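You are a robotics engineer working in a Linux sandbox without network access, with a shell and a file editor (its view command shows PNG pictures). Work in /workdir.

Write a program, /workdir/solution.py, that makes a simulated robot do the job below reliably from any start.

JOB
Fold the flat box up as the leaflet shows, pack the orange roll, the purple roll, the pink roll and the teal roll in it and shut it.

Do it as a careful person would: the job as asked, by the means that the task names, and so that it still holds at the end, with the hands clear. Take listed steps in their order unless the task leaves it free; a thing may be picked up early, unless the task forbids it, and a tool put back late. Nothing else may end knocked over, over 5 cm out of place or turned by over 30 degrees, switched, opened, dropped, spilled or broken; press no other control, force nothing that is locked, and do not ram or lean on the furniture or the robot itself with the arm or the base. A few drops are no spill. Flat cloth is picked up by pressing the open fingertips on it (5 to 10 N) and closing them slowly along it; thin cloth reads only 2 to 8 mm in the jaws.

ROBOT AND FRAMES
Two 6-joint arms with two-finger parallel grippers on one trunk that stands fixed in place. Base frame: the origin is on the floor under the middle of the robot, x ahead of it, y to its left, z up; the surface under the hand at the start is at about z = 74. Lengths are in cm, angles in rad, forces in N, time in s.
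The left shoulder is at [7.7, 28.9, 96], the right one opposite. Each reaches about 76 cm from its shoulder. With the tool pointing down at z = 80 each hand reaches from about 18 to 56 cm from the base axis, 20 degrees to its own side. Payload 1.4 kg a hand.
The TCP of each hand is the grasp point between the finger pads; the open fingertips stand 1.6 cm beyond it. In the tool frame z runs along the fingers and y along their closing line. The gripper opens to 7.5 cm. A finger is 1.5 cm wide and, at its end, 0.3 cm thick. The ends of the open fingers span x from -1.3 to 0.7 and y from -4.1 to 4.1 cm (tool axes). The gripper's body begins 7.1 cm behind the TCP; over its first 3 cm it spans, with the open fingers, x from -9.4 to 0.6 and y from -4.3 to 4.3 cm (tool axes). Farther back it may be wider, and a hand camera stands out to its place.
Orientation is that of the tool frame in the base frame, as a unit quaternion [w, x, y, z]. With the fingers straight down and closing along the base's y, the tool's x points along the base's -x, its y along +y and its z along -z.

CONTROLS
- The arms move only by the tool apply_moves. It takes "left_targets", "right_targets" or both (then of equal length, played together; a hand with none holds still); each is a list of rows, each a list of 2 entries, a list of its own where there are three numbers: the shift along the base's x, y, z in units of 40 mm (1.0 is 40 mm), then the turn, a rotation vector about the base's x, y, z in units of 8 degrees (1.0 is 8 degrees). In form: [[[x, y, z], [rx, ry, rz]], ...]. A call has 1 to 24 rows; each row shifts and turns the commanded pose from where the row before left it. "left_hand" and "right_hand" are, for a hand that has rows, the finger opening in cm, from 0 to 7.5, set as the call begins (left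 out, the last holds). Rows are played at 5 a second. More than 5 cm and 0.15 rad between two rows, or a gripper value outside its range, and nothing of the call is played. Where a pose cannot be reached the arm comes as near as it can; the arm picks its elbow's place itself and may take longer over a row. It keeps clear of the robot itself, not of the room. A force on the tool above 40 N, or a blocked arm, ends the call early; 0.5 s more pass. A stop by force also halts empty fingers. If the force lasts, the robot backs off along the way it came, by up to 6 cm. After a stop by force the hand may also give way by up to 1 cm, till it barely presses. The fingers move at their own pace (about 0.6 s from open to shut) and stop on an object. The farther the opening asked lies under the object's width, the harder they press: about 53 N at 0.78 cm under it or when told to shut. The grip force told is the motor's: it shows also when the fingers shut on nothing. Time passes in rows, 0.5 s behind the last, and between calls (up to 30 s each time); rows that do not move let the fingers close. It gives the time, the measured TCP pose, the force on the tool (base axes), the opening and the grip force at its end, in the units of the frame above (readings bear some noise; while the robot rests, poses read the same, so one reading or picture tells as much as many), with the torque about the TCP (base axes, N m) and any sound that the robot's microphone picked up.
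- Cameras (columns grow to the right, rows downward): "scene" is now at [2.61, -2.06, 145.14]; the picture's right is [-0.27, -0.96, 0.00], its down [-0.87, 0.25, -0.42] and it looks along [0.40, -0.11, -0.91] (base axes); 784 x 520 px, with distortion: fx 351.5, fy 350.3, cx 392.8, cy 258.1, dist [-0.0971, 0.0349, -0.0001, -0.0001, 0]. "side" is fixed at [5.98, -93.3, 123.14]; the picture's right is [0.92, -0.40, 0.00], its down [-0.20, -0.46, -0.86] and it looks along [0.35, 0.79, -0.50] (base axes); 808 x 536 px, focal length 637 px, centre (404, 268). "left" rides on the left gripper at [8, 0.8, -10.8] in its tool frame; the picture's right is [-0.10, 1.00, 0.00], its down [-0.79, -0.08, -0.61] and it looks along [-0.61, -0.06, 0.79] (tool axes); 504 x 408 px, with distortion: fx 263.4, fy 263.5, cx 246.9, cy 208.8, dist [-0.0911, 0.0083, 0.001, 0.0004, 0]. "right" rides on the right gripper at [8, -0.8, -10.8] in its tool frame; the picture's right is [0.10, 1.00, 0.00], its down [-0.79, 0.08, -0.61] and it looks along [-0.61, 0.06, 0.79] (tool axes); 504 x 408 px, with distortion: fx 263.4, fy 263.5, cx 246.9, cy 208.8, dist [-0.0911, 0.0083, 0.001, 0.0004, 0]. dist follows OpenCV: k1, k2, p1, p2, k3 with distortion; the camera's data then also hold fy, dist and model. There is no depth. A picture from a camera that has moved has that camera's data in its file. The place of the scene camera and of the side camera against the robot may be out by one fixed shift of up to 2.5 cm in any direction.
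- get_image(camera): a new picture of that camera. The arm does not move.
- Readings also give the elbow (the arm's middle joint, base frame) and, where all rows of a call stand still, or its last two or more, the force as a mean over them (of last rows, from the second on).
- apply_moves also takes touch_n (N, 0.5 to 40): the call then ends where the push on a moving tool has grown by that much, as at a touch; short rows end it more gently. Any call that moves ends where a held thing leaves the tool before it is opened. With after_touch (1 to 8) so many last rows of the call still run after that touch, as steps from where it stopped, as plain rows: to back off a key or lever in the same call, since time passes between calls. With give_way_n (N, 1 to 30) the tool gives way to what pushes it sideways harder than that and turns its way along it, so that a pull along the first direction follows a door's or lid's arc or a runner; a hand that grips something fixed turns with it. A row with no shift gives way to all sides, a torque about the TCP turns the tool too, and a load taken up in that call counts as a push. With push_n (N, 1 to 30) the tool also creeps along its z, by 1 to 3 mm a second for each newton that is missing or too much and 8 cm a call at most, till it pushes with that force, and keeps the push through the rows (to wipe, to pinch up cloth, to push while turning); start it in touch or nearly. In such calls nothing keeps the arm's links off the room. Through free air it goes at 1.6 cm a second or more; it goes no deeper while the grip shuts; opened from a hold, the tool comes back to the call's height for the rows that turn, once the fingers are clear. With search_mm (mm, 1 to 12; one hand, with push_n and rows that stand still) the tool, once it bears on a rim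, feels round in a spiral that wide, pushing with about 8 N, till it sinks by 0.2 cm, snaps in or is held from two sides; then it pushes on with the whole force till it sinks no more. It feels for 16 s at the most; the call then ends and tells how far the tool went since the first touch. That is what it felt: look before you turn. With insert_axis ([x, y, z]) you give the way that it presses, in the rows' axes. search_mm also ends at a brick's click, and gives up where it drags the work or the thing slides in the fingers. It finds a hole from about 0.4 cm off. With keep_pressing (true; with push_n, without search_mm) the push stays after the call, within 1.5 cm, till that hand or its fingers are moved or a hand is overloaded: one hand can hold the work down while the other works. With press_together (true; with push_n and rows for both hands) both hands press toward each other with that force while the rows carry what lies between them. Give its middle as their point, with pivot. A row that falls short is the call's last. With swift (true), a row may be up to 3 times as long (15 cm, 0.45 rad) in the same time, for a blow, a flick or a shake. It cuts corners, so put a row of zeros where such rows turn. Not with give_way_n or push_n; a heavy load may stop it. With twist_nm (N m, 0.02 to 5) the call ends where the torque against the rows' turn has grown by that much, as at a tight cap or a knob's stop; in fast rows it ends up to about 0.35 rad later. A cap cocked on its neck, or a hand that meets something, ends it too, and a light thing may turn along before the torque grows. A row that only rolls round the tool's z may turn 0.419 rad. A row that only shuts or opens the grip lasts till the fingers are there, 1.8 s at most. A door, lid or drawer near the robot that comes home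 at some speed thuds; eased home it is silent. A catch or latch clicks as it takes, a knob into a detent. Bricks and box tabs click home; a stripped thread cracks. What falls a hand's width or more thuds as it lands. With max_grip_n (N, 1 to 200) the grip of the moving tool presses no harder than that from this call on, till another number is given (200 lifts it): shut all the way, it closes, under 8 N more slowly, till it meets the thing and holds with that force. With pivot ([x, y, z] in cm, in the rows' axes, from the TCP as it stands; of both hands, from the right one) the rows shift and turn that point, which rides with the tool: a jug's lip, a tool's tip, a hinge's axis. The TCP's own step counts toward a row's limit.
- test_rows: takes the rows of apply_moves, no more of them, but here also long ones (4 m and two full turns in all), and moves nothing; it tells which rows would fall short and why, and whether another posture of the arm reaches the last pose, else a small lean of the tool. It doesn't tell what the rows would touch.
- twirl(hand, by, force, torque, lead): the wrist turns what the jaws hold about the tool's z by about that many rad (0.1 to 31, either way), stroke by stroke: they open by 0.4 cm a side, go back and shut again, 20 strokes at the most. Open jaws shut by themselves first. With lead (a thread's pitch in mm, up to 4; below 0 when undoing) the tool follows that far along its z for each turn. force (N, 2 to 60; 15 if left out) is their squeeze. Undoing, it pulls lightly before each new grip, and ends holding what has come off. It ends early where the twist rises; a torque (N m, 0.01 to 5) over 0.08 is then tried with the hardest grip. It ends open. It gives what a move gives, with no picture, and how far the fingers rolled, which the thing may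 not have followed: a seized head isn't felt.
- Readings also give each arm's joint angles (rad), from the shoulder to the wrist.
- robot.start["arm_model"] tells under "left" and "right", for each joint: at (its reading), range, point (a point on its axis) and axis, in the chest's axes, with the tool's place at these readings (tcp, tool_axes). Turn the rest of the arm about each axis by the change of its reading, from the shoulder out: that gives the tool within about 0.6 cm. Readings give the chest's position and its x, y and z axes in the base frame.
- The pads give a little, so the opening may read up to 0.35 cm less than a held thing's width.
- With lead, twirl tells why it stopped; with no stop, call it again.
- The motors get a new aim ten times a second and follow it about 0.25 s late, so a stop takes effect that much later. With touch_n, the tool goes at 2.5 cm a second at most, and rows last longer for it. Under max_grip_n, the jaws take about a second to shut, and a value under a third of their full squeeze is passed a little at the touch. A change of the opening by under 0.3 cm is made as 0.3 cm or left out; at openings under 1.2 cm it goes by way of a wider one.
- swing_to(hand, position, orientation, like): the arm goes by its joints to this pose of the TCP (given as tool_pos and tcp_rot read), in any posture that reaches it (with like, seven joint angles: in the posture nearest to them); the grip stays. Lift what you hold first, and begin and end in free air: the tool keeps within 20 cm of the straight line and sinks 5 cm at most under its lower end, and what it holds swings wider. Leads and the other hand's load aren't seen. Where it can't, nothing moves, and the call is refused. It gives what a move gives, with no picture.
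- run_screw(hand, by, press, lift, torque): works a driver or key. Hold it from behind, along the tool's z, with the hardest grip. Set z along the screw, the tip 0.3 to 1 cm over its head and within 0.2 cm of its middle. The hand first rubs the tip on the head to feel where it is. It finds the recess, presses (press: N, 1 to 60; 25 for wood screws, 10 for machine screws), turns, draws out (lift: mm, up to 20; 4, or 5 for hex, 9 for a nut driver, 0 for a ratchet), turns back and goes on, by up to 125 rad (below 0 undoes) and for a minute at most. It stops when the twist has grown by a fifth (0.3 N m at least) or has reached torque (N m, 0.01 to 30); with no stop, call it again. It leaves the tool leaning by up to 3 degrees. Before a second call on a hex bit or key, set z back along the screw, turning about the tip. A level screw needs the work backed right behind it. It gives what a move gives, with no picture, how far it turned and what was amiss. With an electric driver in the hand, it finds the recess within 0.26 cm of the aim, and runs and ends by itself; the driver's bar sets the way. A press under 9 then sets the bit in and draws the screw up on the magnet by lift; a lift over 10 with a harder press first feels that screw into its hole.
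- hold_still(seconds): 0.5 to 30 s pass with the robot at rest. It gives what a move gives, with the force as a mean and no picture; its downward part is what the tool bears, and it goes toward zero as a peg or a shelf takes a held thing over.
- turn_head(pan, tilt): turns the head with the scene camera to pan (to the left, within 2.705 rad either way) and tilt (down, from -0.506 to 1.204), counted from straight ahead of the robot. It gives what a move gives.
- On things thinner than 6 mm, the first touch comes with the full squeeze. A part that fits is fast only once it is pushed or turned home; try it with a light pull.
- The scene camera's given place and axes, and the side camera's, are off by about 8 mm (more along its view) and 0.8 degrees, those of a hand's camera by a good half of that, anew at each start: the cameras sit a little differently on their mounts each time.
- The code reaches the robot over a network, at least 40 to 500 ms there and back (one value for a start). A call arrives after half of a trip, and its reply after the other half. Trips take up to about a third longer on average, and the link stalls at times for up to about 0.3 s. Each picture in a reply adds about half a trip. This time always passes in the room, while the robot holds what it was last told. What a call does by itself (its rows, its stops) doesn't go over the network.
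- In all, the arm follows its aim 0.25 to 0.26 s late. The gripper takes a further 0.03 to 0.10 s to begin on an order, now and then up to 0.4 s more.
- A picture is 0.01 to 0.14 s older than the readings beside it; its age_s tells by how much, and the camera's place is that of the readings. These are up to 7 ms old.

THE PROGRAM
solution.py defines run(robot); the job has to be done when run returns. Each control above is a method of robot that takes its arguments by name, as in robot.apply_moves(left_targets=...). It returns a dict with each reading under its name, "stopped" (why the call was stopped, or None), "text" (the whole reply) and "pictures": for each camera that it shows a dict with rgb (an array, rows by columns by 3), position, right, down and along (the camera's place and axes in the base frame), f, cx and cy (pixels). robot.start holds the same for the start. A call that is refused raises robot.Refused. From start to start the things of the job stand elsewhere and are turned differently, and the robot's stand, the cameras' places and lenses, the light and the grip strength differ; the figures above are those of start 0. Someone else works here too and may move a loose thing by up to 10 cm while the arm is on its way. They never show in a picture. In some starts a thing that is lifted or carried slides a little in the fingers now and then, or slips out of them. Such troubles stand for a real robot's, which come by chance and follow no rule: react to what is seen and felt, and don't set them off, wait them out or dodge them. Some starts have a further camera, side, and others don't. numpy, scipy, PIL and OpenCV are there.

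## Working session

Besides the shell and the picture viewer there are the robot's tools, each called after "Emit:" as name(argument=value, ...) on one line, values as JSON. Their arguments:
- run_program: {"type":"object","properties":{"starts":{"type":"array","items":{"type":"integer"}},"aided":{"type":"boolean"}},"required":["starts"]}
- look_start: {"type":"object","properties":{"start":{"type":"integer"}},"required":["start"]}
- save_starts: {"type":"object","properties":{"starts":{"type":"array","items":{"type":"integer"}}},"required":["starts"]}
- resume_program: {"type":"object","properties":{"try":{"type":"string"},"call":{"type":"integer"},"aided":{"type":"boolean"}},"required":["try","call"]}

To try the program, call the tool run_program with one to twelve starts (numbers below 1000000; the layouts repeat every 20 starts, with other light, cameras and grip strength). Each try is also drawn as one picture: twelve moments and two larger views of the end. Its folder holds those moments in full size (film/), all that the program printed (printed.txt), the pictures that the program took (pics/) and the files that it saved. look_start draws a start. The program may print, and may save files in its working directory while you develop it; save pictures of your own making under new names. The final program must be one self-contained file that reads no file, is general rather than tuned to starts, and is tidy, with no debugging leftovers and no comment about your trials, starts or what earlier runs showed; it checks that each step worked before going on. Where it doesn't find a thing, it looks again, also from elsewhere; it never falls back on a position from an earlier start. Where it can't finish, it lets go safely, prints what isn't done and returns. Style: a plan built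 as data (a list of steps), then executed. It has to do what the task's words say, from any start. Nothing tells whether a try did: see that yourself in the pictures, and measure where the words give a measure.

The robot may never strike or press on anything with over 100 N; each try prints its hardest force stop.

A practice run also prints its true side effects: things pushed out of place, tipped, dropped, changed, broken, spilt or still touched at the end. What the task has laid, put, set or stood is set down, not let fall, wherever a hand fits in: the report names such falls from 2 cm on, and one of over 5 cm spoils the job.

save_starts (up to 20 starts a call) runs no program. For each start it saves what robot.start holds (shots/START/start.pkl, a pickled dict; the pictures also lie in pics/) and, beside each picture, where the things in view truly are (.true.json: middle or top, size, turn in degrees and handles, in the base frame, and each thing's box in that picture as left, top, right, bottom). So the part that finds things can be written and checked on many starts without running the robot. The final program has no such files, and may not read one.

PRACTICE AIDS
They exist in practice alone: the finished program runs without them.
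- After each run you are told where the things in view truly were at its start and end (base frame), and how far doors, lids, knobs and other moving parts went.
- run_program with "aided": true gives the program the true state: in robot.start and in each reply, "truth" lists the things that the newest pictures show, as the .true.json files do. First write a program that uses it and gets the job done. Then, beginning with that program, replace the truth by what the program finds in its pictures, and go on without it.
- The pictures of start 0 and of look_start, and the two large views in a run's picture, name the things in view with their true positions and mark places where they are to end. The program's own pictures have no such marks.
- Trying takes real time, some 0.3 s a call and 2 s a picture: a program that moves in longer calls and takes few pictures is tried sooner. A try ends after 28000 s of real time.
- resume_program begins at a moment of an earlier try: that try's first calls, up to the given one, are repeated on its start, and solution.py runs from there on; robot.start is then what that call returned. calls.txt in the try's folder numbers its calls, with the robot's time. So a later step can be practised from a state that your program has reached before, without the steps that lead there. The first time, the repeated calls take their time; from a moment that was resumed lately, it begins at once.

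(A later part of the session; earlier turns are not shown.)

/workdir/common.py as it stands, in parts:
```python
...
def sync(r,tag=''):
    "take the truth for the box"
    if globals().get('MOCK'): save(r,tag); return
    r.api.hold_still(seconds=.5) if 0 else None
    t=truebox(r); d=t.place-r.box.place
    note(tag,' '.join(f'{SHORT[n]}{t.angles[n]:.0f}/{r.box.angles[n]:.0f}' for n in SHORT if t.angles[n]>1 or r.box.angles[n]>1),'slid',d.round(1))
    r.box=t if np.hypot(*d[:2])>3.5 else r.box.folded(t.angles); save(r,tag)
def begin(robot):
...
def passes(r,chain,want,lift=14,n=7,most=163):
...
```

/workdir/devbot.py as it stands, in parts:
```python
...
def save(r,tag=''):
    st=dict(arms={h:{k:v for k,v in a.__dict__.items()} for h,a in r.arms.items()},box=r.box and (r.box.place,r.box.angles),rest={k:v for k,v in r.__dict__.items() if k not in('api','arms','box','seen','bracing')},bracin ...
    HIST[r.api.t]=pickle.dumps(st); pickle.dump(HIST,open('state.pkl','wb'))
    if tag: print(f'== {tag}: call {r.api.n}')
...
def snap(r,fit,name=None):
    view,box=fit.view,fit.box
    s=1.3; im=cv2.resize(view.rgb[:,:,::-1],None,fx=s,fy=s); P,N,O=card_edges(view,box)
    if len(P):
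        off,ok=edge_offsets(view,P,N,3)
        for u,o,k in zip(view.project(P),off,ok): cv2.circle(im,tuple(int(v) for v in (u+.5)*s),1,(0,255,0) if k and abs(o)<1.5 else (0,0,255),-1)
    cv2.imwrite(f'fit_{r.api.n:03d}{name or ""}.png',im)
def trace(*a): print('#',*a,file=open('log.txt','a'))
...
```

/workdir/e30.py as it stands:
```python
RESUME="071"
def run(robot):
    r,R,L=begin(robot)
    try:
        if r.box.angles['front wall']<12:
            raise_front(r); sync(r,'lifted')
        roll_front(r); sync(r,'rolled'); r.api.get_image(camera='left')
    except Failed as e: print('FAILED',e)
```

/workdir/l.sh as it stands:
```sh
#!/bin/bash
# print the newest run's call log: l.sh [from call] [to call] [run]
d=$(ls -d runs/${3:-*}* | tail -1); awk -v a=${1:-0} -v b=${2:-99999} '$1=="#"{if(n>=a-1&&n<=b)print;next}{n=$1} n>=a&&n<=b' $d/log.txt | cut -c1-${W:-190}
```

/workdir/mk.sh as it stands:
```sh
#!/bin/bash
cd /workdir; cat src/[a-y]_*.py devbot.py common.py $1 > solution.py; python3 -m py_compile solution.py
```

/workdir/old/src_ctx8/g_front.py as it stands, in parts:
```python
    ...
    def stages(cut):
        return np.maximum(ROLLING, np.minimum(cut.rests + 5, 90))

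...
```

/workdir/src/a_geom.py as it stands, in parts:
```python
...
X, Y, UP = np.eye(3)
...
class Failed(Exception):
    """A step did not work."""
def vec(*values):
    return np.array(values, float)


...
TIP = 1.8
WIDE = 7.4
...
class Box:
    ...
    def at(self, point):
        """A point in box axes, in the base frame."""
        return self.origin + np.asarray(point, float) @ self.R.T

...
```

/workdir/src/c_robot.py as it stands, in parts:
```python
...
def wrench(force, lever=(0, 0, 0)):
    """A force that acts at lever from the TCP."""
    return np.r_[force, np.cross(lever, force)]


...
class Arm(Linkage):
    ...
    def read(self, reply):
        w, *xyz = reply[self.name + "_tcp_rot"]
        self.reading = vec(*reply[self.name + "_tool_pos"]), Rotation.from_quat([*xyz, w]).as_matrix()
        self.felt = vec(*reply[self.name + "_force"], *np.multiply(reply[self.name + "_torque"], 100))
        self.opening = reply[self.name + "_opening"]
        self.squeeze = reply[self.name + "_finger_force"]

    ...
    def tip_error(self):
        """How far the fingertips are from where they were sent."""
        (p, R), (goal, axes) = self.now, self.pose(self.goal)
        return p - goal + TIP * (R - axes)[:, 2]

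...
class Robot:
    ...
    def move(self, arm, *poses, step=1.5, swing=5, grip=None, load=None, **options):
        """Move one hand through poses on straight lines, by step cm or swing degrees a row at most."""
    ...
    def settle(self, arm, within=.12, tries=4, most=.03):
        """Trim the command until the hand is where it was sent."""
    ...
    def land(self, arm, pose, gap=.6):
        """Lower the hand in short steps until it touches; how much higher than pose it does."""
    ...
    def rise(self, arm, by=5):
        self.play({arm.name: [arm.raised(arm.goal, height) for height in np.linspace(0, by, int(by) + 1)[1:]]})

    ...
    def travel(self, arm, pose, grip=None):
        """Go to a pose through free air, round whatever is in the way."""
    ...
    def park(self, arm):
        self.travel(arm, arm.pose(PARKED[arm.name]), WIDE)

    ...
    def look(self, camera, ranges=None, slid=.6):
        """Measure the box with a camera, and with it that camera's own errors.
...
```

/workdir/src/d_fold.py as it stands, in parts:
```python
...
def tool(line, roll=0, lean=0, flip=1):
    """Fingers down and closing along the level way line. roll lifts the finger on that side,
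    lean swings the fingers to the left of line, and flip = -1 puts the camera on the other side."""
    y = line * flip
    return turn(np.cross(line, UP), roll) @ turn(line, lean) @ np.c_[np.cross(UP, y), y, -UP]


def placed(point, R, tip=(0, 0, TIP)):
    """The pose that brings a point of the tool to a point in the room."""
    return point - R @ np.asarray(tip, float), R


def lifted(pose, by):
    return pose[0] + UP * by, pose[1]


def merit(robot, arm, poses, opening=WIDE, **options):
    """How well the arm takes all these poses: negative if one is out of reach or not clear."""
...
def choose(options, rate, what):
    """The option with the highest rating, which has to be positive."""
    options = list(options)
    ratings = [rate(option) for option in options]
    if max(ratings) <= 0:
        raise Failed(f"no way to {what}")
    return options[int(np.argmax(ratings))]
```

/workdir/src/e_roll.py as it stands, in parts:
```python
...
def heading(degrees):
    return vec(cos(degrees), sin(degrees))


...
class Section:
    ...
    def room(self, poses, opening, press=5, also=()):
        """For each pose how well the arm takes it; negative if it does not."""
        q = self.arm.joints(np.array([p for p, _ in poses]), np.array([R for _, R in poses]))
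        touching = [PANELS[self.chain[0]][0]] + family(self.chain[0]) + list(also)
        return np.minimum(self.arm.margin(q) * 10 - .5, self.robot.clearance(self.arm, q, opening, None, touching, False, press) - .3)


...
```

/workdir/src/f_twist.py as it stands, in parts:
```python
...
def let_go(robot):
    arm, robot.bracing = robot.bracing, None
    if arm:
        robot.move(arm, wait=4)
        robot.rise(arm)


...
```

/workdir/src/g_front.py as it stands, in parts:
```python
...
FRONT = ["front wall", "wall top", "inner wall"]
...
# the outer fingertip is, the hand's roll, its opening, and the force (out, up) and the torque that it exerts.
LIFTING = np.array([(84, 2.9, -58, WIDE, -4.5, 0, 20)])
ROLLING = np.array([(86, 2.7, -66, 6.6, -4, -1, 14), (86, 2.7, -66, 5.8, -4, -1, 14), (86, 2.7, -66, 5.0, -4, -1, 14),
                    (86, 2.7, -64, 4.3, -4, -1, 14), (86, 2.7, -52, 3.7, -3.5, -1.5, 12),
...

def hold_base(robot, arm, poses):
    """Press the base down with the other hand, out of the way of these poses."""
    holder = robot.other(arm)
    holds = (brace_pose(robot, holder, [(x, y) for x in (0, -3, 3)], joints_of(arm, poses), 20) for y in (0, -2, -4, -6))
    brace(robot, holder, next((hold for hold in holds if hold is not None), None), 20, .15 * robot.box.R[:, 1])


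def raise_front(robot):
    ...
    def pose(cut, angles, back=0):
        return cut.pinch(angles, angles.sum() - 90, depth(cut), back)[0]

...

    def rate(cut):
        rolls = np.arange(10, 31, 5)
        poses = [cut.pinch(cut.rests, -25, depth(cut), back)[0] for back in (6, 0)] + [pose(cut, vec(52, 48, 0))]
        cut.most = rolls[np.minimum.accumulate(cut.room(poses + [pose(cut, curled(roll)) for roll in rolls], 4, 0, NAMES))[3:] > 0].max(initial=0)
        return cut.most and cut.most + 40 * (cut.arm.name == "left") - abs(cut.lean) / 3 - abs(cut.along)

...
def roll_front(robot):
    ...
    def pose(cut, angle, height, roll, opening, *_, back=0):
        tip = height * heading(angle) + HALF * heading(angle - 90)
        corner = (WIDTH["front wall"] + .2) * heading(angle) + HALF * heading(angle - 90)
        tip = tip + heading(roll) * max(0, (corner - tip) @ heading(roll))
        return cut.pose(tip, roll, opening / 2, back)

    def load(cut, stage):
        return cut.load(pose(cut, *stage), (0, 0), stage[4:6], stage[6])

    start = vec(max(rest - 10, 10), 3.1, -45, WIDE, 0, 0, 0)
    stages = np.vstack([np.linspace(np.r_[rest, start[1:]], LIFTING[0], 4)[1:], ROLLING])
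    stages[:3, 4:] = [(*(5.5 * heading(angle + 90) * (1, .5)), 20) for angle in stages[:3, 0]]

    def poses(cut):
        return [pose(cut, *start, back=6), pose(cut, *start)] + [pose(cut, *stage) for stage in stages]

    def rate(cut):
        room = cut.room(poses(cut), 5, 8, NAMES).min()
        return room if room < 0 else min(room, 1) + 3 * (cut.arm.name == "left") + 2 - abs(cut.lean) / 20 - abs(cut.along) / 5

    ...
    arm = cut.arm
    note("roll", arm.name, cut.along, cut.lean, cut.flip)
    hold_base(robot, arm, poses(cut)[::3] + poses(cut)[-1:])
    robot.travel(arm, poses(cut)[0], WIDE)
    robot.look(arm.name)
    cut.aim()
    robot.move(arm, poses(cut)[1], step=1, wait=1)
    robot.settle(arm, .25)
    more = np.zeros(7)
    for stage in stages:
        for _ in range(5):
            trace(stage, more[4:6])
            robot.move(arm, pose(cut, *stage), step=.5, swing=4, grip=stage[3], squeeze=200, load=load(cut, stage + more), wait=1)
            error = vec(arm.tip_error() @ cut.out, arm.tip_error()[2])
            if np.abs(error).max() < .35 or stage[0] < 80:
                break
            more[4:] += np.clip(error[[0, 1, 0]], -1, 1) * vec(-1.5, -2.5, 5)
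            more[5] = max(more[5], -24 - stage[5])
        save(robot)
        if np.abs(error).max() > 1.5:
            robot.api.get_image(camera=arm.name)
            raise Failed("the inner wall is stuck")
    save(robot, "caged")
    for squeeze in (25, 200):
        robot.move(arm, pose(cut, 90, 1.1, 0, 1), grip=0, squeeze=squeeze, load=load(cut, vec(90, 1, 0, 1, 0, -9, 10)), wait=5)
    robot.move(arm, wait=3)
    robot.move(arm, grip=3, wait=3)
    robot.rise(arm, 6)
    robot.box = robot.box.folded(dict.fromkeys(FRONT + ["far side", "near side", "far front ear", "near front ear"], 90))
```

```bash
cd /workdir && ./l.sh 499 560 | awk '/^#/{m=$0; sub(/.*\] \[/,"[",m); s=$0; sub(/\] \[.*/,"",s); gsub(/ +/," ",s); next}{sub(/roll_front:[0-9]+/,""); print $0, m}' | cut -c1-150
```

```text
499  L3 e0.1,-0.2,0.1 r1,-1,0 F1,4,0 T22,-4,3 o7.4g2 | ffe86 nfe86 fw78 [0. 0.]
500  L3 e-0.2,-0.1,-0.7 r1,1,0 F1,3,1 T15,2,3 o6.6g1 | ffe85 nfe85 fw74 wt53 [0. 0.]
501  L2 e-0.2,-0.1,-0.6 r1,0,0 F1,3,-1 T15,-1,4 o6.6g2 |  [0.11 1.75]
502  L2 e-0.1,-0.3,0.0 r0,0,0 F0,3,0 T20,-1,4 o6.6g1 | ffe88 nfe88 fw82 [0.22 3.33]
503  L2 e-0.1,-0.5,0.7 r-1,-1,-1 F0,2,0 T19,4,7 o5.8g0 | ffe95 nfe95 fw88 [0.22 3.33]
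504  L2 e-0.1,-0.5,0.6 r-1,-1,-1 F-1,2,2 T14,3,6 o5.8g0 |  [0.95 1.56]
505  L2 e-0.2,-0.3,0.3 r-1,0,-1 F-1,2,2 T7,-3,-5 o5.8g1 | ffe90 nfe90 fw84 [ 1.65 -0.03]
506  L2 e-0.3,-0.2,0.0 r0,0,-1 F1,1,3 T11,3,0 o5.0g0 | ffe87 nfe87 fw81 [ 1.65 -0.03]
507  L2 e-0.2,-0.1,-0.2 r0,0,0 F-1,1,-2 T0,0,-5 o4.3g1 | ffe86 nfe86 fw76 wt54 [ 1.65 -0.03]
508  L4 e-0.1,-0.3,0.0 r-1,0,0 F0,2,0 T-11,0,-4 o3.7g0 | ffe90 nfe90 fw84 wt58 iw3 [ 1.65 -0.03]
509  L5 e-0.2,-0.2,0.1 r-1,1,-1 F-2,4,5 T-17,6,0 o3.4g1 | fs79 ffe97 nfe97 fw89 iw7 [ 1.65 -0.03]
510  L4 e-0.2,-0.3,0.4 r-2,1,-1 F-2,4,9 T-22,7,0 o3.4g2 | fs81 ns81 ffe103 nfe103 fw92 wt61 iw10 [ 1.65 -0.03]
511  L2 e-0.2,-0.3,0.1 r-1,1,-1 F-2,2,8 T-19,9,2 o3.4g2 | fs83 ns83 ffe102 nfe102 fw90 wt67 [ 2.15 -0.99]
512  L4 e-0.3,0.2,-0.2 r0,2,0 F-2,3,11 T-23,3,0 o3.1g2 d7/0.20/0.09 | fs90 ns90 ffe89 nfe89 fw83 wt95 iw13 [ 2.15 -0.99]
513  L4 e-1.0,0.4,-3.1 r1,2,0 F-3,0,7 T-5,-4,-6 o3.1g0 | fw88 wt97 iw60 [ 2.15 -0.99]
514  L2 e-1.0,0.5,-3.1 r2,3,0 F-3,2,4 T-10,-4,-2 o3.1g1 |  [1.49 1.51]
515  L2 e-0.8,0.3,-3.0 r1,2,0 F-1,0,3 T-5,0,-4 o3.1g1 |  [0.68 4.01]
516  L2 e-0.8,0.0,-2.8 r1,2,0 F0,0,1 T-2,1,-6 o3.1g1 | iw55 [0.27 6.51]
517  L2 e-0.8,-0.2,-2.7 r1,1,0 F-1,0,1 T-5,-3,-2 o3.1g1 | iw52 [0.29 9.01]
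```

```bash
cd /workdir && python3 - <<'E'
s=open('src/g_front.py').read()
a=s.index('ROLLING = '); b=s.index('def hold_base')
s=s[:a]+'''ROLLING = np.array([(86, 2.7, -66, 6.6, -4, 0, 14), (86, 2.7, -66, 5.8, -4, 0, 14), (86, 2.7, -66, 5.0, -4, 0, 14),
                    (86, 2.7, -64, 4.3, -4, 0, 14), (86, 2.7, -52, 3.7, -3, -1, 12), (86, 2.7, -38, 3.4, -2, -3, 12),
                    (86, 2.7, -26, 3.3, -1, -6, 12), (86, 2.7, -16, 3.1, -1, -8, 12)])


'''+s[b:]
a=s.index('    more = np.zeros(7)'); b=s.index('    robot.move(arm, wait=3)\n    robot.move(arm, grip=3, wait=3)\n    robot.rise(arm, 6)')
s=s[:a]+'''    more = np.zeros(7)

    def go(stage, tries=3, **options):
        for _ in range(tries):
            trace(stage, more[4:6])
            robot.move(arm, pose(cut, *stage), step=.5, swing=4, load=load(cut, stage + more), **{"grip": stage[3], "squeeze": 200, "wait": 1, **options})
            error = arm.tip_error() @ cut.out
            if abs(error) < .35 or stage[0] < 80:
                break
            more[[4, 6]] += np.clip(error, -1, 1) * vec(-1.5, 5)
        save(robot)
        if abs(error) > 1.5:
            raise Failed("the front wall slipped")
        return stage[1] + arm.tip_error()[2]

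    for stage in stages:
        go(stage)
    if not any(go(vec(88, 2, -4, 2.9, -1, -push, 10), 1) < 2 for push in (6, 8, 10, 12, 15, 18, 21)):
        raise Failed("the inner wall is stuck")
    for opening in (2.9, 2.3, 1.8, 1.3):
        go(vec(89, 1, 0, opening, 0, -3, 8), 2)
    save(robot, "caged")
    for squeeze in (25, 200):
        go(vec(90, 1, 0, .9, 0, -6, 8), 1, grip=0, squeeze=squeeze, wait=5)
'''+s[b:]
open('src/g_front.py','w').write(s)
E
cat > c.sh <<'E'
#!/bin/bash
# compact log with the trace comment at the end of each line
./l.sh $1 $2 $3 | awk '/^#/{m=$0; gsub(/ +/," ",m); next}{print $0, m; m=""}' | sed -E 's/:[0-9]+ / /' | cut -c1-${W:-170}
E
chmod +x c.sh; sed -i 's/s.o\[h+._force.\]=\[0,0,8 if/s.o[h+"_force"]=[0,0,8 if/' mock.py; sed -i 's/go(vec(88, 2, -4, 2.9, -1, -push, 10), 1) < 2 /go(vec(88, 2, -4, 2.9, -1, -push, 10), 1) < 2.1 /' src/g_front.py; ./mk.sh e30.py && python3 mock.py 18 493
```

```text
roll left 0 0 1
FAILED the left arm cannot reach there
```

Emit:
resume_program(try="071_start18", call=493, aided=true)

```text
start 18: the program ran to its end; ended at 822 s after 20 calls; force stops 0; side effects: roll box is still touched; roll box inner is still touched; picture: runs/075_start18/film.png
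truly, at the start (base frame, cm): flat box middle [39.5, -10.4, 74.1], turned 173.0 degrees; orange roll middle [35.6, 22.7, 75.5], turned -141.0 degrees; flat box inside top [39.4, -10.5, 74.3], turned 173.0 degrees; purple roll middle [35.4, 14.1, 75.5], turned -106.0 degrees; pink roll middle [44.2, 22.6, 75.5], turned -71.0 degrees; teal roll middle [44.0, 14.0, 75.5], turned -36.0 degrees; flat box right side middle [29.4, -9.2, 74.1], turned to 0.0 degrees (shut 90.0, open 0.0); flat box right front ear middle [30.7, 1.5, 74.1], turned to 0.0 degrees (shut 90.0, open 0.0); label roll tray middle [39.8, 18.4, 74.6], turned -91.0 degrees; flat box right back ear middle [28.2, -19.7, 74.1], turned to 0.0 degrees (shut 90.0, open 0.0); flat box front wall middle [40.7, 0.2, 74.1], turned to -0.0 degrees (shut 90.0, open 0.0); flat box wall top middle [40.9, 2.5, 74.1], turned to 0.0 degrees (shut 90.0, open 0.0); flat box back wall middle [38.2, -20.9, 74.1], turned to -0.0 degrees (shut 90.0, open 0.0); flat box inner wall middle [41.2, 4.7, 74.1], turned to 0.0 degrees (shut 90.0, open 0.0); flat box right lid wing middle [27.9, -30.2, 74.1], turned to 0.0 degrees (shut 90.0, open 0.0); flat box left side middle [49.5, -11.5, 74.1], turned to 0.0 degrees (shut 90.0, open 0.0)
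truly, at the end (base frame, cm): flat box middle [38.7, -18.5, 74.1], turned 173.0 degrees; flat box inside top [38.7, -18.7, 74.3], turned 173.0 degrees; purple roll middle [35.4, 14.1, 75.5], turned -106.0 degrees; pink roll middle [44.2, 22.6, 75.5], turned -71.0 degrees; teal roll middle [44.0, 14.0, 75.5], turned -36.0 degrees; flat box wall top middle [39.7, -10.3, 78.0], turned to 91.4 degrees (shut 90.0, open 0.0); flat box inner wall middle [39.4, -12.5, 77.6], turned to 9.2 degrees (shut 90.0, open 0.0); flat box front wall middle [39.8, -10.0, 76.1], turned to 91.2 degrees (shut 90.0, open 0.0); flat box back wall middle [37.3, -29.0, 74.2], turned to 0.0 degrees (shut 90.0, open 0.0); flat box right back ear middle [31.7, -26.4, 76.0], turned to 79.7 degrees (shut 90.0, open 0.0); flat box left front ear middle [45.4, -11.6, 76.0], turned to 105.3 degrees (shut 90.0, open 0.0); flat box right front ear middle [33.9, -10.2, 76.0], turned to 107.2 degrees (shut 90.0, open 0.0); flat box left back ear middle [43.4, -27.9, 76.0], turned to 79.2 degrees (shut 90.0, open 0.0); flat box right side middle [30.7, -17.5, 76.1], turned to 92.0 degrees (shut 90.0, open 0.0); flat box left side middle [46.7, -19.5, 76.1], turned to 91.7 degrees (shut 90.0, open 0.0); flat box lid middle [36.1, -39.1, 74.2], turned to -0.0 degrees (shut 90.0, open 0.0)
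truly, parts that move: flat box right side turns from 90 (shut) to 0 (open) degrees: 0 at the start, 0 to 92 on the way, 92 at the end; flat box right front ear turns from 90 (shut) to 0 (open) degrees: 0 at the start, 0 to 107.9 on the way, 107.2 at the end; flat box right back ear turns from 90 (shut) to 0 (open) degrees: 0 at the start, 0 to 79.7 on the way, 79.7 at the end; flat box front wall turns from 90 (shut) to 0 (open) degrees: -0 at the start, -0 to 91.3 on the way, 91.2 at the end; flat box wall top turns from 90 (shut) to 0 (open) degrees: 0 at the start, 0 to 91.4 on the way, 91.4 at the end; flat box back wall turns from 90 (shut) to 0 (open) degrees: -0 at the start, -0 to -0 on the way, 0 at the end; flat box inner wall turns from 90 (shut) to 0 (open) degrees: 0 at the start, 0 to 9.2 on the way, 9.2 at the end; flat box right lid wing turns from 90 (shut) to 0 (open) degrees: 0 at the start, 0 to 0 on the way, 0 at the end
roll left 0 0 1
KEY 495 taken 
FAILED the left arm cannot reach there
```

```bash
cd /workdir && ./c.sh 504 560
```

```text
504 go L2 e0.0,-0.3,0.1 r0,-1,0 F0,3,2 T14,7,8 o5.0g0 |  # [ 86. 2.7 -66. 5. -4. 0. 14. ] [0.66 0. ]
505 go L2 e0.1,-0.4,0.5 r-1,-1,0 F-1,3,0 T3,2,-2 o4.2g0 | fw82 # [ 86. 2.7 -64. 4.3 -4. 0. 14. ] [0.66 0. ]
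506 go L2 e0.1,-0.4,0.5 r-1,-1,-1 F-2,2,-1 T-1,-4,-4 o4.2g1 |  # [ 86. 2.7 -64. 4.3 -4. 0. 14. ] [1.21 0. ]
507 go L2 e0.2,-0.3,0.4 r0,-1,0 F0,2,-1 T-1,0,-3 o4.2g1 |  # [ 86. 2.7 -64. 4.3 -4. 0. 14. ] [1.75 0. ]
508 go L4 e0.5,-0.2,0.0 r-1,-1,0 F0,2,-1 T-11,1,-3 o3.7g0 | fw80 wt61 iw2 # [ 86. 2.7 -52. 3.7 -3. -1. 12. ] [1.75 0. ]
509 go L5 e0.2,0.0,-0.1 r0,0,0 F-4,3,5 T-12,1,0 o3.4g0 | fs80 ffe92 nfe92 wt70 iw4 # [ 86. 2.7 -38. 3.4 -2. -3. 12. ] [1.75 0. ]
510 go L4 e0.1,-0.1,-0.2 r-1,0,0 F-5,2,7 T-17,4,-3 o3.4g2 | fs83 ns83 ffe101 nfe101 fw85 wt77 iw7 # [ 86. 2.7 -26. 3.3 -1. -6. 12. ] [1.75 0. ]
511 go L4 e0.2,-0.5,-0.6 r-1,0,0 F-3,1,8 T-25,-1,-5 o3.1g2 | fs92 ns92 ffe106 nfe108 fw91 wt91 iw8 # [ 86. 2.7 -16. 3.1 -1. -8. 12. ] [1.75 0. ]
512 go L2 e0.3,-0.6,-0.6 r-1,0,0 F-2,0,8 T-23,2,-7 o3.1g2 d6/0.19/0.11 |  # [ 86. 2.7 -16. 3.1 -1. -8. 12. ] [2.56 0. ]
513 go L2 e0.9,-0.8,-0.1 r-2,-1,0 F4,-4,10 T-26,6,-4 o3.1g2 d7/0.21/0.12 |  # [ 86. 2.7 -16. 3.1 -1. -8. 12. ] [3.44 0. ]
```

```bash
cd /workdir && python3 - <<'E'
s=open('src/g_front.py').read()
a=s.index('LIFTING = '); b=s.index('def hold_base')
s=s[:a]+'''LIFTING = np.array([(85, 2.9, -58, WIDE, -4.5, 0, 20), (88, 2.7, -66, 6.6, -4, 0, 14), (89, 2.7, -66, 5.8, -4, 0, 14),
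                    (90, 2.7, -66, 5.0, -4, 0, 14), (90, 2.7, -64, 4.3, -4, 0, 14)])
ROLLING = np.array([(90, 2.7, -52, 3.7, -3, -1, 12), (88, 2.7, -38, 3.4, -2, -3, 12), (86, 2.7, -26, 3.3, -1, -6, 12),
                    (85, 2.7, -16, 3.1, -1, -8, 12)])
PUSHING = np.array([(86, 2, -6, 2.9, -1, -push, 10) for push in (6, 9, 12, 15, 18, 21)])
CLOSING = np.array([(89, 1, 0, opening, 0, -3, 8) for opening in (2.9, 2.3, 1.8, 1.3)])


'''+s[b:]
a=s.index('    stages = np.vstack('); b=s.index('    def rate(cut):\n        room = cut.room(poses')
s=s[:a]+'''    stages = np.vstack([np.linspace(np.r_[rest, start[1:]], LIFTING[0], 4)[1:], LIFTING[1:]])
    stages[:3, 4:] = [(*(5.5 * heading(angle + 90) * (1, .5)), 20) for angle in stages[:3, 0]]

    def poses(cut):
        return [pose(cut, *start, back=6)] + [pose(cut, *stage) for stage in (start, *stages, *ROLLING, CLOSING[0], CLOSING[-1])]

'''+s[b:]
a=s.index('    if not any(go('); b=s.index('    save(robot, "caged")')
s=s[:a]+'''    for _ in range(3):
        for stage in ROLLING:
            go(stage)
        if any(go(stage, 1) < 2.1 for stage in PUSHING):
            break
        for stage in ROLLING[:0:-1]:
            go(stage, 1)
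    else:
        raise Failed("the inner wall is stuck")
    for stage in CLOSING:
        go(stage, 2)
'''+s[b:]
open('src/g_front.py','w').write(s)
E
./mk.sh e30.py && python3 mock.py 18 493
```

```text
roll left 0 -10 1
== caged: call 512
== rolled: call 517
```

Emit:
resume_program(try="071_start18", call=493, aided=true)

```text
start 18: the program ran to its end; ended at 840 s after 34 calls; force stops 0; side effects: roll box is still touched; picture: runs/076_start18/film.png
truly, at the start (base frame, cm): flat box middle [39.5, -10.4, 74.1], turned 173.0 degrees; orange roll middle [35.6, 22.7, 75.5], turned -141.0 degrees; flat box inside top [39.4, -10.5, 74.3], turned 173.0 degrees; purple roll middle [35.4, 14.1, 75.5], turned -106.0 degrees; pink roll middle [44.2, 22.6, 75.5], turned -71.0 degrees; teal roll middle [44.0, 14.0, 75.5], turned -36.0 degrees; flat box right side middle [29.4, -9.2, 74.1], turned to 0.0 degrees (shut 90.0, open 0.0); flat box right front ear middle [30.7, 1.5, 74.1], turned to 0.0 degrees (shut 90.0, open 0.0); label roll tray middle [39.8, 18.4, 74.6], turned -91.0 degrees; flat box right back ear middle [28.2, -19.7, 74.1], turned to 0.0 degrees (shut 90.0, open 0.0); flat box front wall middle [40.7, 0.2, 74.1], turned to -0.0 degrees (shut 90.0, open 0.0); flat box wall top middle [40.9, 2.5, 74.1], turned to 0.0 degrees (shut 90.0, open 0.0); flat box back wall middle [38.2, -20.9, 74.1], turned to -0.0 degrees (shut 90.0, open 0.0); flat box inner wall middle [41.2, 4.7, 74.1], turned to 0.0 degrees (shut 90.0, open 0.0); flat box right lid wing middle [27.9, -30.2, 74.1], turned to 0.0 degrees (shut 90.0, open 0.0); flat box left side middle [49.5, -11.5, 74.1], turned to 0.0 degrees (shut 90.0, open 0.0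)
truly, at the end (base frame, cm): flat box middle [38.6, -18.4, 74.1], turned 173.0 degrees; flat box inside top [38.6, -18.6, 74.3], turned 173.0 degrees; purple roll middle [35.4, 14.1, 75.5], turned -106.0 degrees; pink roll middle [44.2, 22.6, 75.5], turned -71.0 degrees; teal roll middle [44.0, 14.0, 75.5], turned -36.0 degrees; flat box wall top middle [39.7, -10.1, 78.1], turned to 75.7 degrees (shut 90.0, open 0.0); flat box back wall middle [37.3, -29.0, 74.2], turned to 0.0 degrees (shut 90.0, open 0.0); flat box right back ear middle [31.5, -26.3, 76.2], turned to 79.7 degrees (shut 90.0, open 0.0); flat box inner wall middle [39.6, -10.5, 76.3], turned to 103.0 degrees (shut 90.0, open 0.0); flat box front wall middle [39.7, -9.8, 76.1], turned to 89.4 degrees (shut 90.0, open 0.0); flat box left back ear middle [43.5, -27.9, 76.2], turned to 79.2 degrees (shut 90.0, open 0.0); flat box right front ear middle [33.9, -9.4, 76.2], turned to 89.5 degrees (shut 90.0, open 0.0); flat box right side middle [30.5, -17.4, 76.1], turned to 88.0 degrees (shut 90.0, open 0.0); flat box left front ear middle [45.4, -10.9, 76.2], turned to 89.5 degrees (shut 90.0, open 0.0); flat box left side middle [46.8, -19.5, 76.1], turned to 88.0 degrees (shut 90.0, open 0.0); flat box lid middle [36.0, -39.0, 74.2], turned to -0.0 degrees (shut 90.0, open 0.0)
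truly, parts that move: flat box right side turns from 90 (shut) to 0 (open) degrees: 0 at the start, 0 to 90.3 on the way, 88 at the end; flat box right front ear turns from 90 (shut) to 0 (open) degrees: 0 at the start, 0 to 102.1 on the way, 89.5 at the end; flat box right back ear turns from 90 (shut) to 0 (open) degrees: 0 at the start, 0 to 79.7 on the way, 79.7 at the end; flat box front wall turns from 90 (shut) to 0 (open) degrees: -0 at the start, -0 to 91.5 on the way, 89.4 at the end; flat box wall top turns from 90 (shut) to 0 (open) degrees: 0 at the start, 0 to 98.4 on the way, 75.7 at the end; flat box back wall turns from 90 (shut) to 0 (open) degrees: -0 at the start, -0 to -0 on the way, 0 at the end; flat box inner wall turns from 90 (shut) to 0 (open) degrees: 0 at the start, 0 to 109.9 on the way, 103 at the end; flat box right lid wing turns from 90 (shut) to 0 (open) degrees: 0 at the start, 0 to 0 on the way, 0 at the end
roll left 0 -10 1
KEY 495 taken 
STOP 515 stopped in row 2 (left hand): the held thing left the tool; the commanded pose is now the measured one
== caged: call 521
rolled fs88/90 ns88/90 ffe90/90 nfe90/90 fbe79/79 nbe80/80 fw89/90 wt76/90 iw103/90 slid [-0.8 -1.2 -2.4]
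== rolled: call 526
```

```bash
cd /workdir && ./c.sh 503 560
```

```text
503 go L2 e-0.1,-0.4,0.4 r0,-1,0 F0,3,2 T13,4,4 o5.0g0 |  # [ 90. 2.7 -66. 5. -4. 0. 14. ] [0.66 0. ]
504 go L2 e-0.1,-0.4,0.4 r0,-1,-1 F-1,2,2 T13,4,6 o5.0g0 | ffe96 nfe96 fw88 # [ 90. 2.7 -66. 5. -4. 0. 14. ] [1.26 0. ]
505 go L2 e0.0,-0.2,0.2 r0,0,0 F-2,3,-1 T4,-2,-7 o4.2g1 | ffe89 nfe89 fw84 wt51 # [ 90. 2.7 -64. 4.3 -4. 0. 14. ] [1.81 0. ]
506 go L4 e0.2,-0.1,0.1 r0,-1,0 F0,1,0 T-4,2,-2 o3.7g0 | wt58 iw2 # [ 90. 2.7 -52. 3.7 -3. -1. 12. ] [1.81 0. ]
507 go L5 e0.0,0.0,0.2 r-1,0,0 F-3,1,4 T-15,5,-3 o3.4g2 | ffe93 nfe93 fw86 iw8 # [ 88. 2.7 -38. 3.4 -2. -3. 12. ] [1.81 0. ]
508 go L4 e0.0,-0.3,0.4 r-1,0,0 F-3,3,9 T-24,5,-3 o3.4g2 | fs81 ns81 ffe102 nfe102 fw92 wt61 iw10 # [ 86. 2.7 -26. 3.3 -1. -6. 12. ] [1.81 0. ]
509 go L4 e-0.1,0.0,-0.5 r-1,1,0 F-2,2,8 T-23,10,4 o3.1g1 d6/0.19/0.08 | fs90 ns90 ffe89 nfe90 fw85 wt96 iw13 # [ 85. 2.7 -16. 3.1 -1. -8. 12. ] [1.81 0. ]
510 go L4 e-0.2,0.1,0.3 r0,1,0 F-3,5,8 T-13,5,-7 o2.8g1 | fw87 wt98 iw21 # [86. 2. -6. 2.9 -1. -6. 10. ] [1.81 0. ]
511 go L2 e0.0,0.1,-0.1 r0,1,1 F-2,2,9 T-13,5,-7 o2.8g0 d6/0.16/0.08 | iw35 # [86. 2. -6. 2.9 -1. -9. 10. ] [1.81 0. ]
512 go L4 e0.0,-0.2,-0.5 r0,1,0 F0,-1,5 T-13,2,0 o2.8g1 | fw88 iw50 # [89. 1. 0. 2.9 0. -3. 8. ] [1.81 0. ]
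513 go L2 e0.6,-0.6,-0.2 r-1,-1,1 F5,-7,1 T-8,4,5 o2.2g5 | wt95 iw62 # [89. 1. 0. 2.3 0. -3. 8. ] [1.81 0. ]
514 go L2 e0.6,-0.7,-0.2 r-2,-1,0 F5,-9,2 T-8,4,0 o2.2g5 |  # [89. 1. 0. 2.3 0. -3. 8. ] [2.65 0. ]
515 go L2 e0.2,0.4,-0.4 r0,0,0 F0,0,0 T-4,-6,-1 o1.8g0 | fs88 ns88 fw89 wt70 iw106 # [89. 1. 0. 1.8 0. -3. 8. ] [3.66 0. ]
516 recover R3 e-0.1,0.2,0.0 r0,0,0 F3,0,10 T8,-4,1 o0.0g20 |  
517 recover R3 e-0.2,0.4,0.2 r0,0,0 F3,0,19 T23,-11,0 o0.0g20 d8/0.33/0.29 |  
518 recover L2 e-0.2,0.6,-0.5 r1,1,0 F-3,0,2 T-9,-3,-1 o1.8g1 |  
519 go L2 e0.2,0.3,-0.7 r1,0,1 F3,-4,3 T3,-3,1 o1.8g1 |  # [89. 1. 0. 1.8 0. -3. 8. ] [2.8 0. ]
520 go L2 e0.3,-0.6,-0.8 r-1,0,1 F5,-9,0 T-6,-2,4 o1.3g2 |  # [89. 1. 0. 1.3 0. -3. 8. ] [2.8 0. ]
521 go L2 e0.0,-0.3,-0.9 r-1,0,0 F2,-7,-2 T-5,-3,2 o1.3g2 |  # [89. 1. 0. 1.3 0. -3. 8. ] [3.64 0. ]
522 go L6 e0.0,-0.4,-1.0 r-1,0,0 F2,-8,0 T27,3,1 o0.8g36 | iw110 # [90. 1. 0. 0.9 0. -6. 8. ] [3.64 0. ]
523 go L6 e0.2,-0.5,-0.8 r-1,0,0 F4,-10,3 T29,8,2 o0.8g36 |  # [90. 1. 0. 0.9 0. -6. 8. ] [4.18 0. ]
524 roll_front L4 e0.2,-0.6,-0.8 r-1,-1,0 F4,-7,-5 T23,-1,3 o0.8g36 |  
525 roll_front L4 e-0.2,0.0,-0.6 r0,1,0 F2,-2,-2 T-4,-3,2 o3.0g0 | wt74 iw104 
526 rise L6 e0.2,-0.3,0.1 r-1,0,0 F0,-1,0 T-4,-4,-1 o3.0g0 | wt76 iw103 
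```

```bash
cd /workdir && cat > e31.py <<'E'
RESUME="076"
def run(robot):
    r,R,L=begin(robot)
    try:
        r.park(L); let_go(r)
        opts=[placed(r.box.at((0,8.2,4.3)),tool(r.box.R[:,0],0,lean,flip)) for lean in (0,-15,15) for flip in (1,-1)]
        pose=choose(opts,lambda p:merit(r,R,[p,lifted(p,5)])*(1+10*(p[1][2,2]<-.99)),'press')
        r.travel(R,lifted(pose,5),WIDE); f=r.look('right'); snap(r,f); save(r,'above')
        pose=placed(r.box.at((0,8.2,4.3)),pose[1])
        r.move(R,lifted(pose,1),wait=1); r.settle(R,.2)
        pose=lifted(pose,r.land(R,pose))
        for F in (5,10,15,20,24,28):
            o=r.move(R,pose,load=wrench(-UP*F,TIP*pose[1][:,2]),wait=1); trace(F,o.get('sound'))
        r.move(R,wait=4); r.rise(R); sync(r,'pressed'); f=r.look('right'); snap(r,f)
    except Failed as e: print('FAILED',e)
E
./mk.sh e31.py && python3 mock.py 18 526
```

```text
== above: call 533
== pressed: call 547
```

Emit:
resume_program(try="076_start18", call=526, aided=true)

```text
start 18: the program ran to its end; ended at 883 s after 30 calls; force stops 0; side effects: none; picture: runs/077_start18/film.png
truly, at the start (base frame, cm): flat box middle [39.5, -10.4, 74.1], turned 173.0 degrees; orange roll middle [35.6, 22.7, 75.5], turned -141.0 degrees; flat box inside top [39.4, -10.5, 74.3], turned 173.0 degrees; purple roll middle [35.4, 14.1, 75.5], turned -106.0 degrees; pink roll middle [44.2, 22.6, 75.5], turned -71.0 degrees; teal roll middle [44.0, 14.0, 75.5], turned -36.0 degrees; flat box right side middle [29.4, -9.2, 74.1], turned to 0.0 degrees (shut 90.0, open 0.0); flat box right front ear middle [30.7, 1.5, 74.1], turned to 0.0 degrees (shut 90.0, open 0.0); label roll tray middle [39.8, 18.4, 74.6], turned -91.0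 degrees; flat box right back ear middle [28.2, -19.7, 74.1], turned to 0.0 degrees (shut 90.0, open 0.0); flat box front wall middle [40.7, 0.2, 74.1], turned to -0.0 degrees (shut 90.0, open 0.0); flat box wall top middle [40.9, 2.5, 74.1], turned to 0.0 degrees (shut 90.0, open 0.0); flat box back wall middle [38.2, -20.9, 74.1], turned to -0.0 degrees (shut 90.0, open 0.0); flat box inner wall middle [41.2, 4.7, 74.1], turned to 0.0 degrees (shut 90.0, open 0.0); flat box right lid wing middle [27.9, -30.2, 74.1], turned to 0.0 degrees (shut 90.0, open 0.0); flat box left side middle [49.5, -11.5, 74.1], turned to 0.0 degrees (shut 90.0, open 0.0)
truly, at the end (base frame, cm): flat box middle [38.3, -18.4, 74.2], turned 173.0 degrees; orange roll middle [35.6, 22.7, 75.5], turned -141.0 degrees; flat box inside top [38.3, -18.6, 74.3], turned 173.0 degrees; purple roll middle [35.4, 14.1, 75.5], turned -106.0 degrees; pink roll middle [44.2, 22.6, 75.5], turned -71.0 degrees; teal roll middle [44.0, 14.0, 75.5], turned -36.0 degrees; flat box wall top middle [39.4, -10.1, 78.1], turned to 90.7 degrees (shut 90.0, open 0.0); flat box inner wall middle [39.4, -10.5, 76.1], turned to 88.3 degrees (shut 90.0, open 0.0); flat box front wall middle [39.5, -9.8, 76.1], turned to 89.2 degrees (shut 90.0, open 0.0); flat box right front ear middle [33.7, -9.4, 76.1], turned to 89.5 degrees (shut 90.0, open 0.0); flat box left front ear middle [45.1, -10.9, 76.1], turned to 89.5 degrees (shut 90.0, open 0.0); flat box right side middle [30.2, -17.3, 76.1], turned to 89.0 degrees (shut 90.0, open 0.0); flat box left side middle [46.5, -19.4, 76.1], turned to 89.0 degrees (shut 90.0, open 0.0); flat box right back ear middle [31.3, -26.3, 76.1], turned to 79.8 degrees (shut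 90.0, open 0.0); flat box left back ear middle [43.2, -27.8, 76.1], turned to 79.2 degrees (shut 90.0, open 0.0); flat box back wall middle [37.0, -28.9, 74.2], turned to -0.2 degrees (shut 90.0, open 0.0)
truly, parts that move: flat box right side turns from 90 (shut) to 0 (open) degrees: 0 at the start, 0 to 90.3 on the way, 89 at the end; flat box right front ear turns from 90 (shut) to 0 (open) degrees: 0 at the start, 0 to 102.1 on the way, 89.5 at the end; flat box right back ear turns from 90 (shut) to 0 (open) degrees: 0 at the start, 0 to 79.8 on the way, 79.8 at the end; flat box front wall turns from 90 (shut) to 0 (open) degrees: -0 at the start, -0 to 91.5 on the way, 89.2 at the end; flat box wall top turns from 90 (shut) to 0 (open) degrees: 0 at the start, 0 to 98.4 on the way, 90.7 at the end; flat box back wall turns from 90 (shut) to 0 (open) degrees: -0 at the start, -0.2 to -0 on the way, -0.2 at the end; flat box inner wall turns from 90 (shut) to 0 (open) degrees: 0 at the start, 0 to 109.9 on the way, 88.3 at the end; flat box right lid wing turns from 90 (shut) to 0 (open) degrees: 0 at the start, 0 to 0 on the way, 0 at the end
KEY 533 taken 
== above: call 533
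KEY 546 heard click, click
pressed fs89/86 ns89/86 ffe90/90 nfe90/90 fbe79/79 nbe80/80 fw89/90 wt91/76 iw88/103 slid [-1.  -1.1 -2.1]
== pressed: call 555
```

```bash
cd /workdir && ./c.sh 527 570; grep -i -n "sound\|click" runs/07[67]*/calls.txt | head
```

```text
527 travel L24 e2.4,-1.8,0.2 r-2,2,-1 F2,0,2 T3,6,5 o7.4g0 | fs88 ns88 ffe90 nfe90 fbe79 nbe80 fw89 wt76 iw102 B38.6,-18.4,-7.0 
528 travel L4 e0.0,0.2,0.2 r0,0,0 F2,0,2 T0,5,4 o7.4g0 |  
529 let_go R5 e-0.2,0.1,-0.2 r0,0,0 F2,0,-1 T2,0,-1 o0.0g20 |  
530 rise R5 e-0.3,0.0,-0.1 r0,1,0 F1,-1,-2 T1,-5,-1 o0.0g20 |  B38.3,-18.4,-7.0 
531 travel R24 e-0.5,0.0,1.8 r0,-1,-1 F0,1,0 T-3,7,-6 o7.4g0 |  
532 travel R3 e-0.4,0.0,-0.3 r0,-1,0 F0,0,1 T-1,7,-6 o7.4g0 |  
534 run R4 e-0.4,0.0,-0.2 r0,-1,0 F0,0,2 T1,5,-6 o7.4g0 |  
535 settle R2 e-0.8,-0.3,-0.9 r-1,0,0 F-3,-3,0 T-2,-4,-2 o7.4g0 |  
536 settle R2 e0.1,0.0,-0.2 r0,0,0 F-1,-1,1 T0,-4,-4 o7.4g0 |  
537 settle R2 e0.2,0.1,-0.2 r0,0,0 F1,1,-2 T-1,-1,-1 o7.4g0 |  
538 settle R2 e0.1,0.0,-0.2 r0,0,0 F1,1,-1 T1,-4,1 o7.4g0 |  
539 land R2 e-0.1,-0.2,-0.2 r0,0,0 F0,1,2 T-6,2,-2 o7.4g0 |  
540 land R2 e-0.1,-0.1,-0.1 r0,0,0 F0,1,1 T-1,0,-1 o7.4g0 |  
541 land R2 e-0.1,-0.2,-0.2 r0,0,0 F-1,0,2 T-3,1,1 o7.4g0 |  
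542 land R2 e-0.1,-0.2,-0.3 r0,0,0 F0,1,2 T0,2,-1 o7.4g0 |  
543 land R2 e-0.1,-0.2,-0.1 r0,0,0 F0,0,2 T-6,4,-5 o7.4g0 | wt78 iw101 
544 land R2 e-0.1,-0.2,0.1 r0,0,0 F1,0,4 T-6,9,-4 o7.4g0 | wt78 iw100 
545 land R2 e-0.2,-0.2,0.3 r0,0,0 F-2,1,4 T-1,14,-2 o7.4g0 | wt80 iw99 
546 land R2 e-0.1,-0.2,0.5 r0,0,0 F1,0,5 T-2,18,-2 o7.4g0 | wt81 iw98 
547 land R2 e-0.2,-0.2,0.7 r0,0,0 F0,0,8 T3,23,-4 o7.4g0 |  
548 run R2 e-0.2,-0.2,0.0 r0,0,0 F-1,-1,1 T-3,-3,4 o7.4g0 |  
549 run R2 e-0.2,-0.2,-0.1 r0,0,0 F0,-1,6 T-6,8,1 o7.4g0 |  # 5 None
550 run R2 e-0.1,-0.1,0.1 r0,0,0 F0,0,12 T-7,-9,0 o7.4g0 |  # 10 None
551 run R2 e-0.1,-0.1,0.3 r0,0,0 F-1,-1,18 T-5,-13,2 o7.4g0 | wt82 iw97 # 15 None
552 run R2 e0.2,0.0,0.4 r1,0,0 F-1,-1,22 T2,-36,4 o7.4g0 | wt87 iw92 # 20 None
553 run R2 e0.2,0.0,0.5 r1,-1,0 F0,-1,25 T2,-52,0 o7.4g0 d7/0.17/0.15 | fs89 ns89 wt90 iw89 # 24 None
554 run R5 e-0.1,-0.2,0.0 r0,0,0 F-1,-1,-1 T1,-4,-4 o7.4g0 |  # 28 None
555 rise R5 e0.1,-0.1,-0.3 r1,0,0 F0,1,-2 T-2,-3,-4 o7.4g0 |  
```

```bash
cd /workdir
cat > e32.py <<'E'
RESUME="077"
def run(robot):
    r,R,L=begin(robot)
    try:
        for n in ('far wing','near wing','flap'): passes(r,[n],90 if n!='flap' else 96,most=168)
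    except Failed as e: print('FAILED',e)
E
./mk.sh e32.py && python3 mock.py 18 555
```

```text
thumb ['far wing'] right 0 0 1 38.0 rest 0 inset 3.5 depth 0.0
== pass: call 578
curl ['far wing'] right 0 -10 -1 (np.float64(-5.0), np.float64(60.0)) 1.5
== pass: call 600
thumb ['far wing'] right 0 0 1 38.0 rest 82 inset 4.6 depth 1.9
== pass: call 622
thumb ['near wing'] right -3 0 -1 38.0 rest 1 inset 3.5 depth 0.0
== pass: call 644
curl ['near wing'] right 0 0 1 (np.float64(-5.0), np.float64(45.0)) 1.5
== pass: call 664
thumb ['near wing'] right 0 0 1 38.0 rest 73 inset 4.6 depth 1.9
== pass: call 685
thumb ['flap'] right 0 0 -1 38.0 rest 0 inset 3.5 depth 0.0
== pass: call 707
curl ['flap'] right 1.5 10 -1 (np.float64(-10.0), np.float64(65.0)) 1.7
== pass: call 728
thumb ['flap'] right 0 0 -1 38.0 rest 85 inset 4.6 depth 1.9
== pass: call 749
thumb ['flap'] right 0 0 -1 38.0 rest 93 inset 4.6 depth 1.9
== pass: call 770
```

Emit:
resume_program(try="077_start18", call=555, aided=true)

```text
start 18: the program ran to its end; ended at 983 s after 72 calls; force stops 1, the hardest at 40 N; side effects: roll box left dust is still touched; picture: runs/078_start18/film.png
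truly, at the start (base frame, cm): flat box middle [39.5, -10.4, 74.1], turned 173.0 degrees; orange roll middle [35.6, 22.7, 75.5], turned -141.0 degrees; flat box inside top [39.4, -10.5, 74.3], turned 173.0 degrees; purple roll middle [35.4, 14.1, 75.5], turned -106.0 degrees; pink roll middle [44.2, 22.6, 75.5], turned -71.0 degrees; teal roll middle [44.0, 14.0, 75.5], turned -36.0 degrees; flat box right side middle [29.4, -9.2, 74.1], turned to 0.0 degrees (shut 90.0, open 0.0); flat box right front ear middle [30.7, 1.5, 74.1], turned to 0.0 degrees (shut 90.0, open 0.0); label roll tray middle [39.8, 18.4, 74.6], turned -91.0 degrees; flat box right back ear middle [28.2, -19.7, 74.1], turned to 0.0 degrees (shut 90.0, open 0.0); flat box front wall middle [40.7, 0.2, 74.1], turned to -0.0 degrees (shut 90.0, open 0.0); flat box wall top middle [40.9, 2.5, 74.1], turned to 0.0 degrees (shut 90.0, open 0.0); flat box back wall middle [38.2, -20.9, 74.1], turned to -0.0 degrees (shut 90.0, open 0.0); flat box inner wall middle [41.2, 4.7, 74.1], turned to 0.0 degrees (shut 90.0, open 0.0); flat box right lid wing middle [27.9, -30.2, 74.1], turned to 0.0 degrees (shut 90.0, open 0.0); flat box left side middle [49.5, -11.5, 74.1], turned to 0.0 degrees (shut 90.0, open 0.0)
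truly, at the end (base frame, cm): flat box middle [38.4, -18.5, 74.2], turned 172.0 degrees; orange roll middle [35.6, 22.7, 75.5], turned -141.0 degrees; flat box inside top [38.4, -18.6, 74.3], turned 172.0 degrees; purple roll middle [35.4, 14.1, 75.5], turned -106.0 degrees; pink roll middle [44.2, 22.6, 75.5], turned -71.0 degrees; teal roll middle [44.0, 14.0, 75.5], turned -36.0 degrees; flat box left lid wing middle [44.0, -40.5, 75.3], turned to 50.0 degrees (shut 90.0, open 0.0); flat box lid middle [35.4, -39.0, 74.1], turned to 0.6 degrees (shut 90.0, open 0.0); flat box lid flap middle [34.1, -48.5, 74.2], turned to 0.1 degrees (shut 90.0, open 0.0); flat box left back ear middle [43.1, -27.9, 76.2], turned to 79.2 degrees (shut 90.0, open 0.0); flat box back wall middle [36.9, -29.0, 74.2], turned to -0.8 degrees (shut 90.0, open 0.0); flat box right lid wing middle [26.3, -37.9, 74.2], turned to 0.5 degrees (shut 90.0, open 0.0); flat box right back ear middle [31.2, -26.2, 76.2], turned to 79.7 degrees (shut 90.0, open 0.0); flat box left side middle [46.5, -19.6, 76.1], turned to 89.0 degrees (shut 90.0, open 0.0); flat box right side middle [30.3, -17.3, 76.1], turned to 89.0 degrees (shut 90.0, open 0.0); label roll tray middle [39.8, 18.4, 74.6], turned -91.0 degrees
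truly, parts that move: flat box right side turns from 90 (shut) to 0 (open) degrees: 0 at the start, 0 to 89 on the way, 89 at the end; flat box right front ear turns from 90 (shut) to 0 (open) degrees: 0 at the start, 0 to 89.5 on the way, 89.5 at the end; flat box right back ear turns from 90 (shut) to 0 (open) degrees: 0 at the start, 0 to 79.8 on the way, 79.7 at the end; flat box front wall turns from 90 (shut) to 0 (open) degrees: -0 at the start, -0 to 89.5 on the way, 89.2 at the end; flat box wall top turns from 90 (shut) to 0 (open) degrees: 0 at the start, 0 to 90.7 on the way, 90.7 at the end; flat box back wall turns from 90 (shut) to 0 (open) degrees: -0 at the start, -0.8 to -0 on the way, -0.8 at the end; flat box inner wall turns from 90 (shut) to 0 (open) degrees: 0 at the start, 0 to 103.1 on the way, 88.3 at the end; flat box right lid wing turns from 90 (shut) to 0 (open) degrees: 0 at the start, 0 to 0.5 on the way, 0.5 at the end
thumb ['far wing'] right 0 0 1 38.0 rest 0 inset 3.5 depth 0.0
KEY 558 taken 
pass fs89/89 ns89/89 ffe90/90 nfe90/90 fbe79/79 nbe80/80 fw89/89 wt91/91 iw88/88 fwg6/4 slid [-0.4 -0.9 -2.5]
== pass: call 583
thumb ['far wing'] right 0 0 1 38.0 rest 6 inset 3.5 depth 0.1
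pass fs89/89 ns89/89 ffe90/90 nfe90/90 fbe79/79 nbe80/80 fw89/89 wt91/91 iw88/88 fwg16/13 slid [-0.5 -0.9 -3.7]
== pass: call 610
curl ['far wing'] right 1.5 10 1 (np.float64(-10.0), np.float64(60.0)) 0.9
STOP 627 stopped in row 2 (right hand): the force on the tool passed its limit at 40 N (the readings are from after the
FAILED stopped in row 2 (right hand): the force on the tool passed its limit at 40 N (the readings are from after the stop); the commanded pose is now the measured one
```

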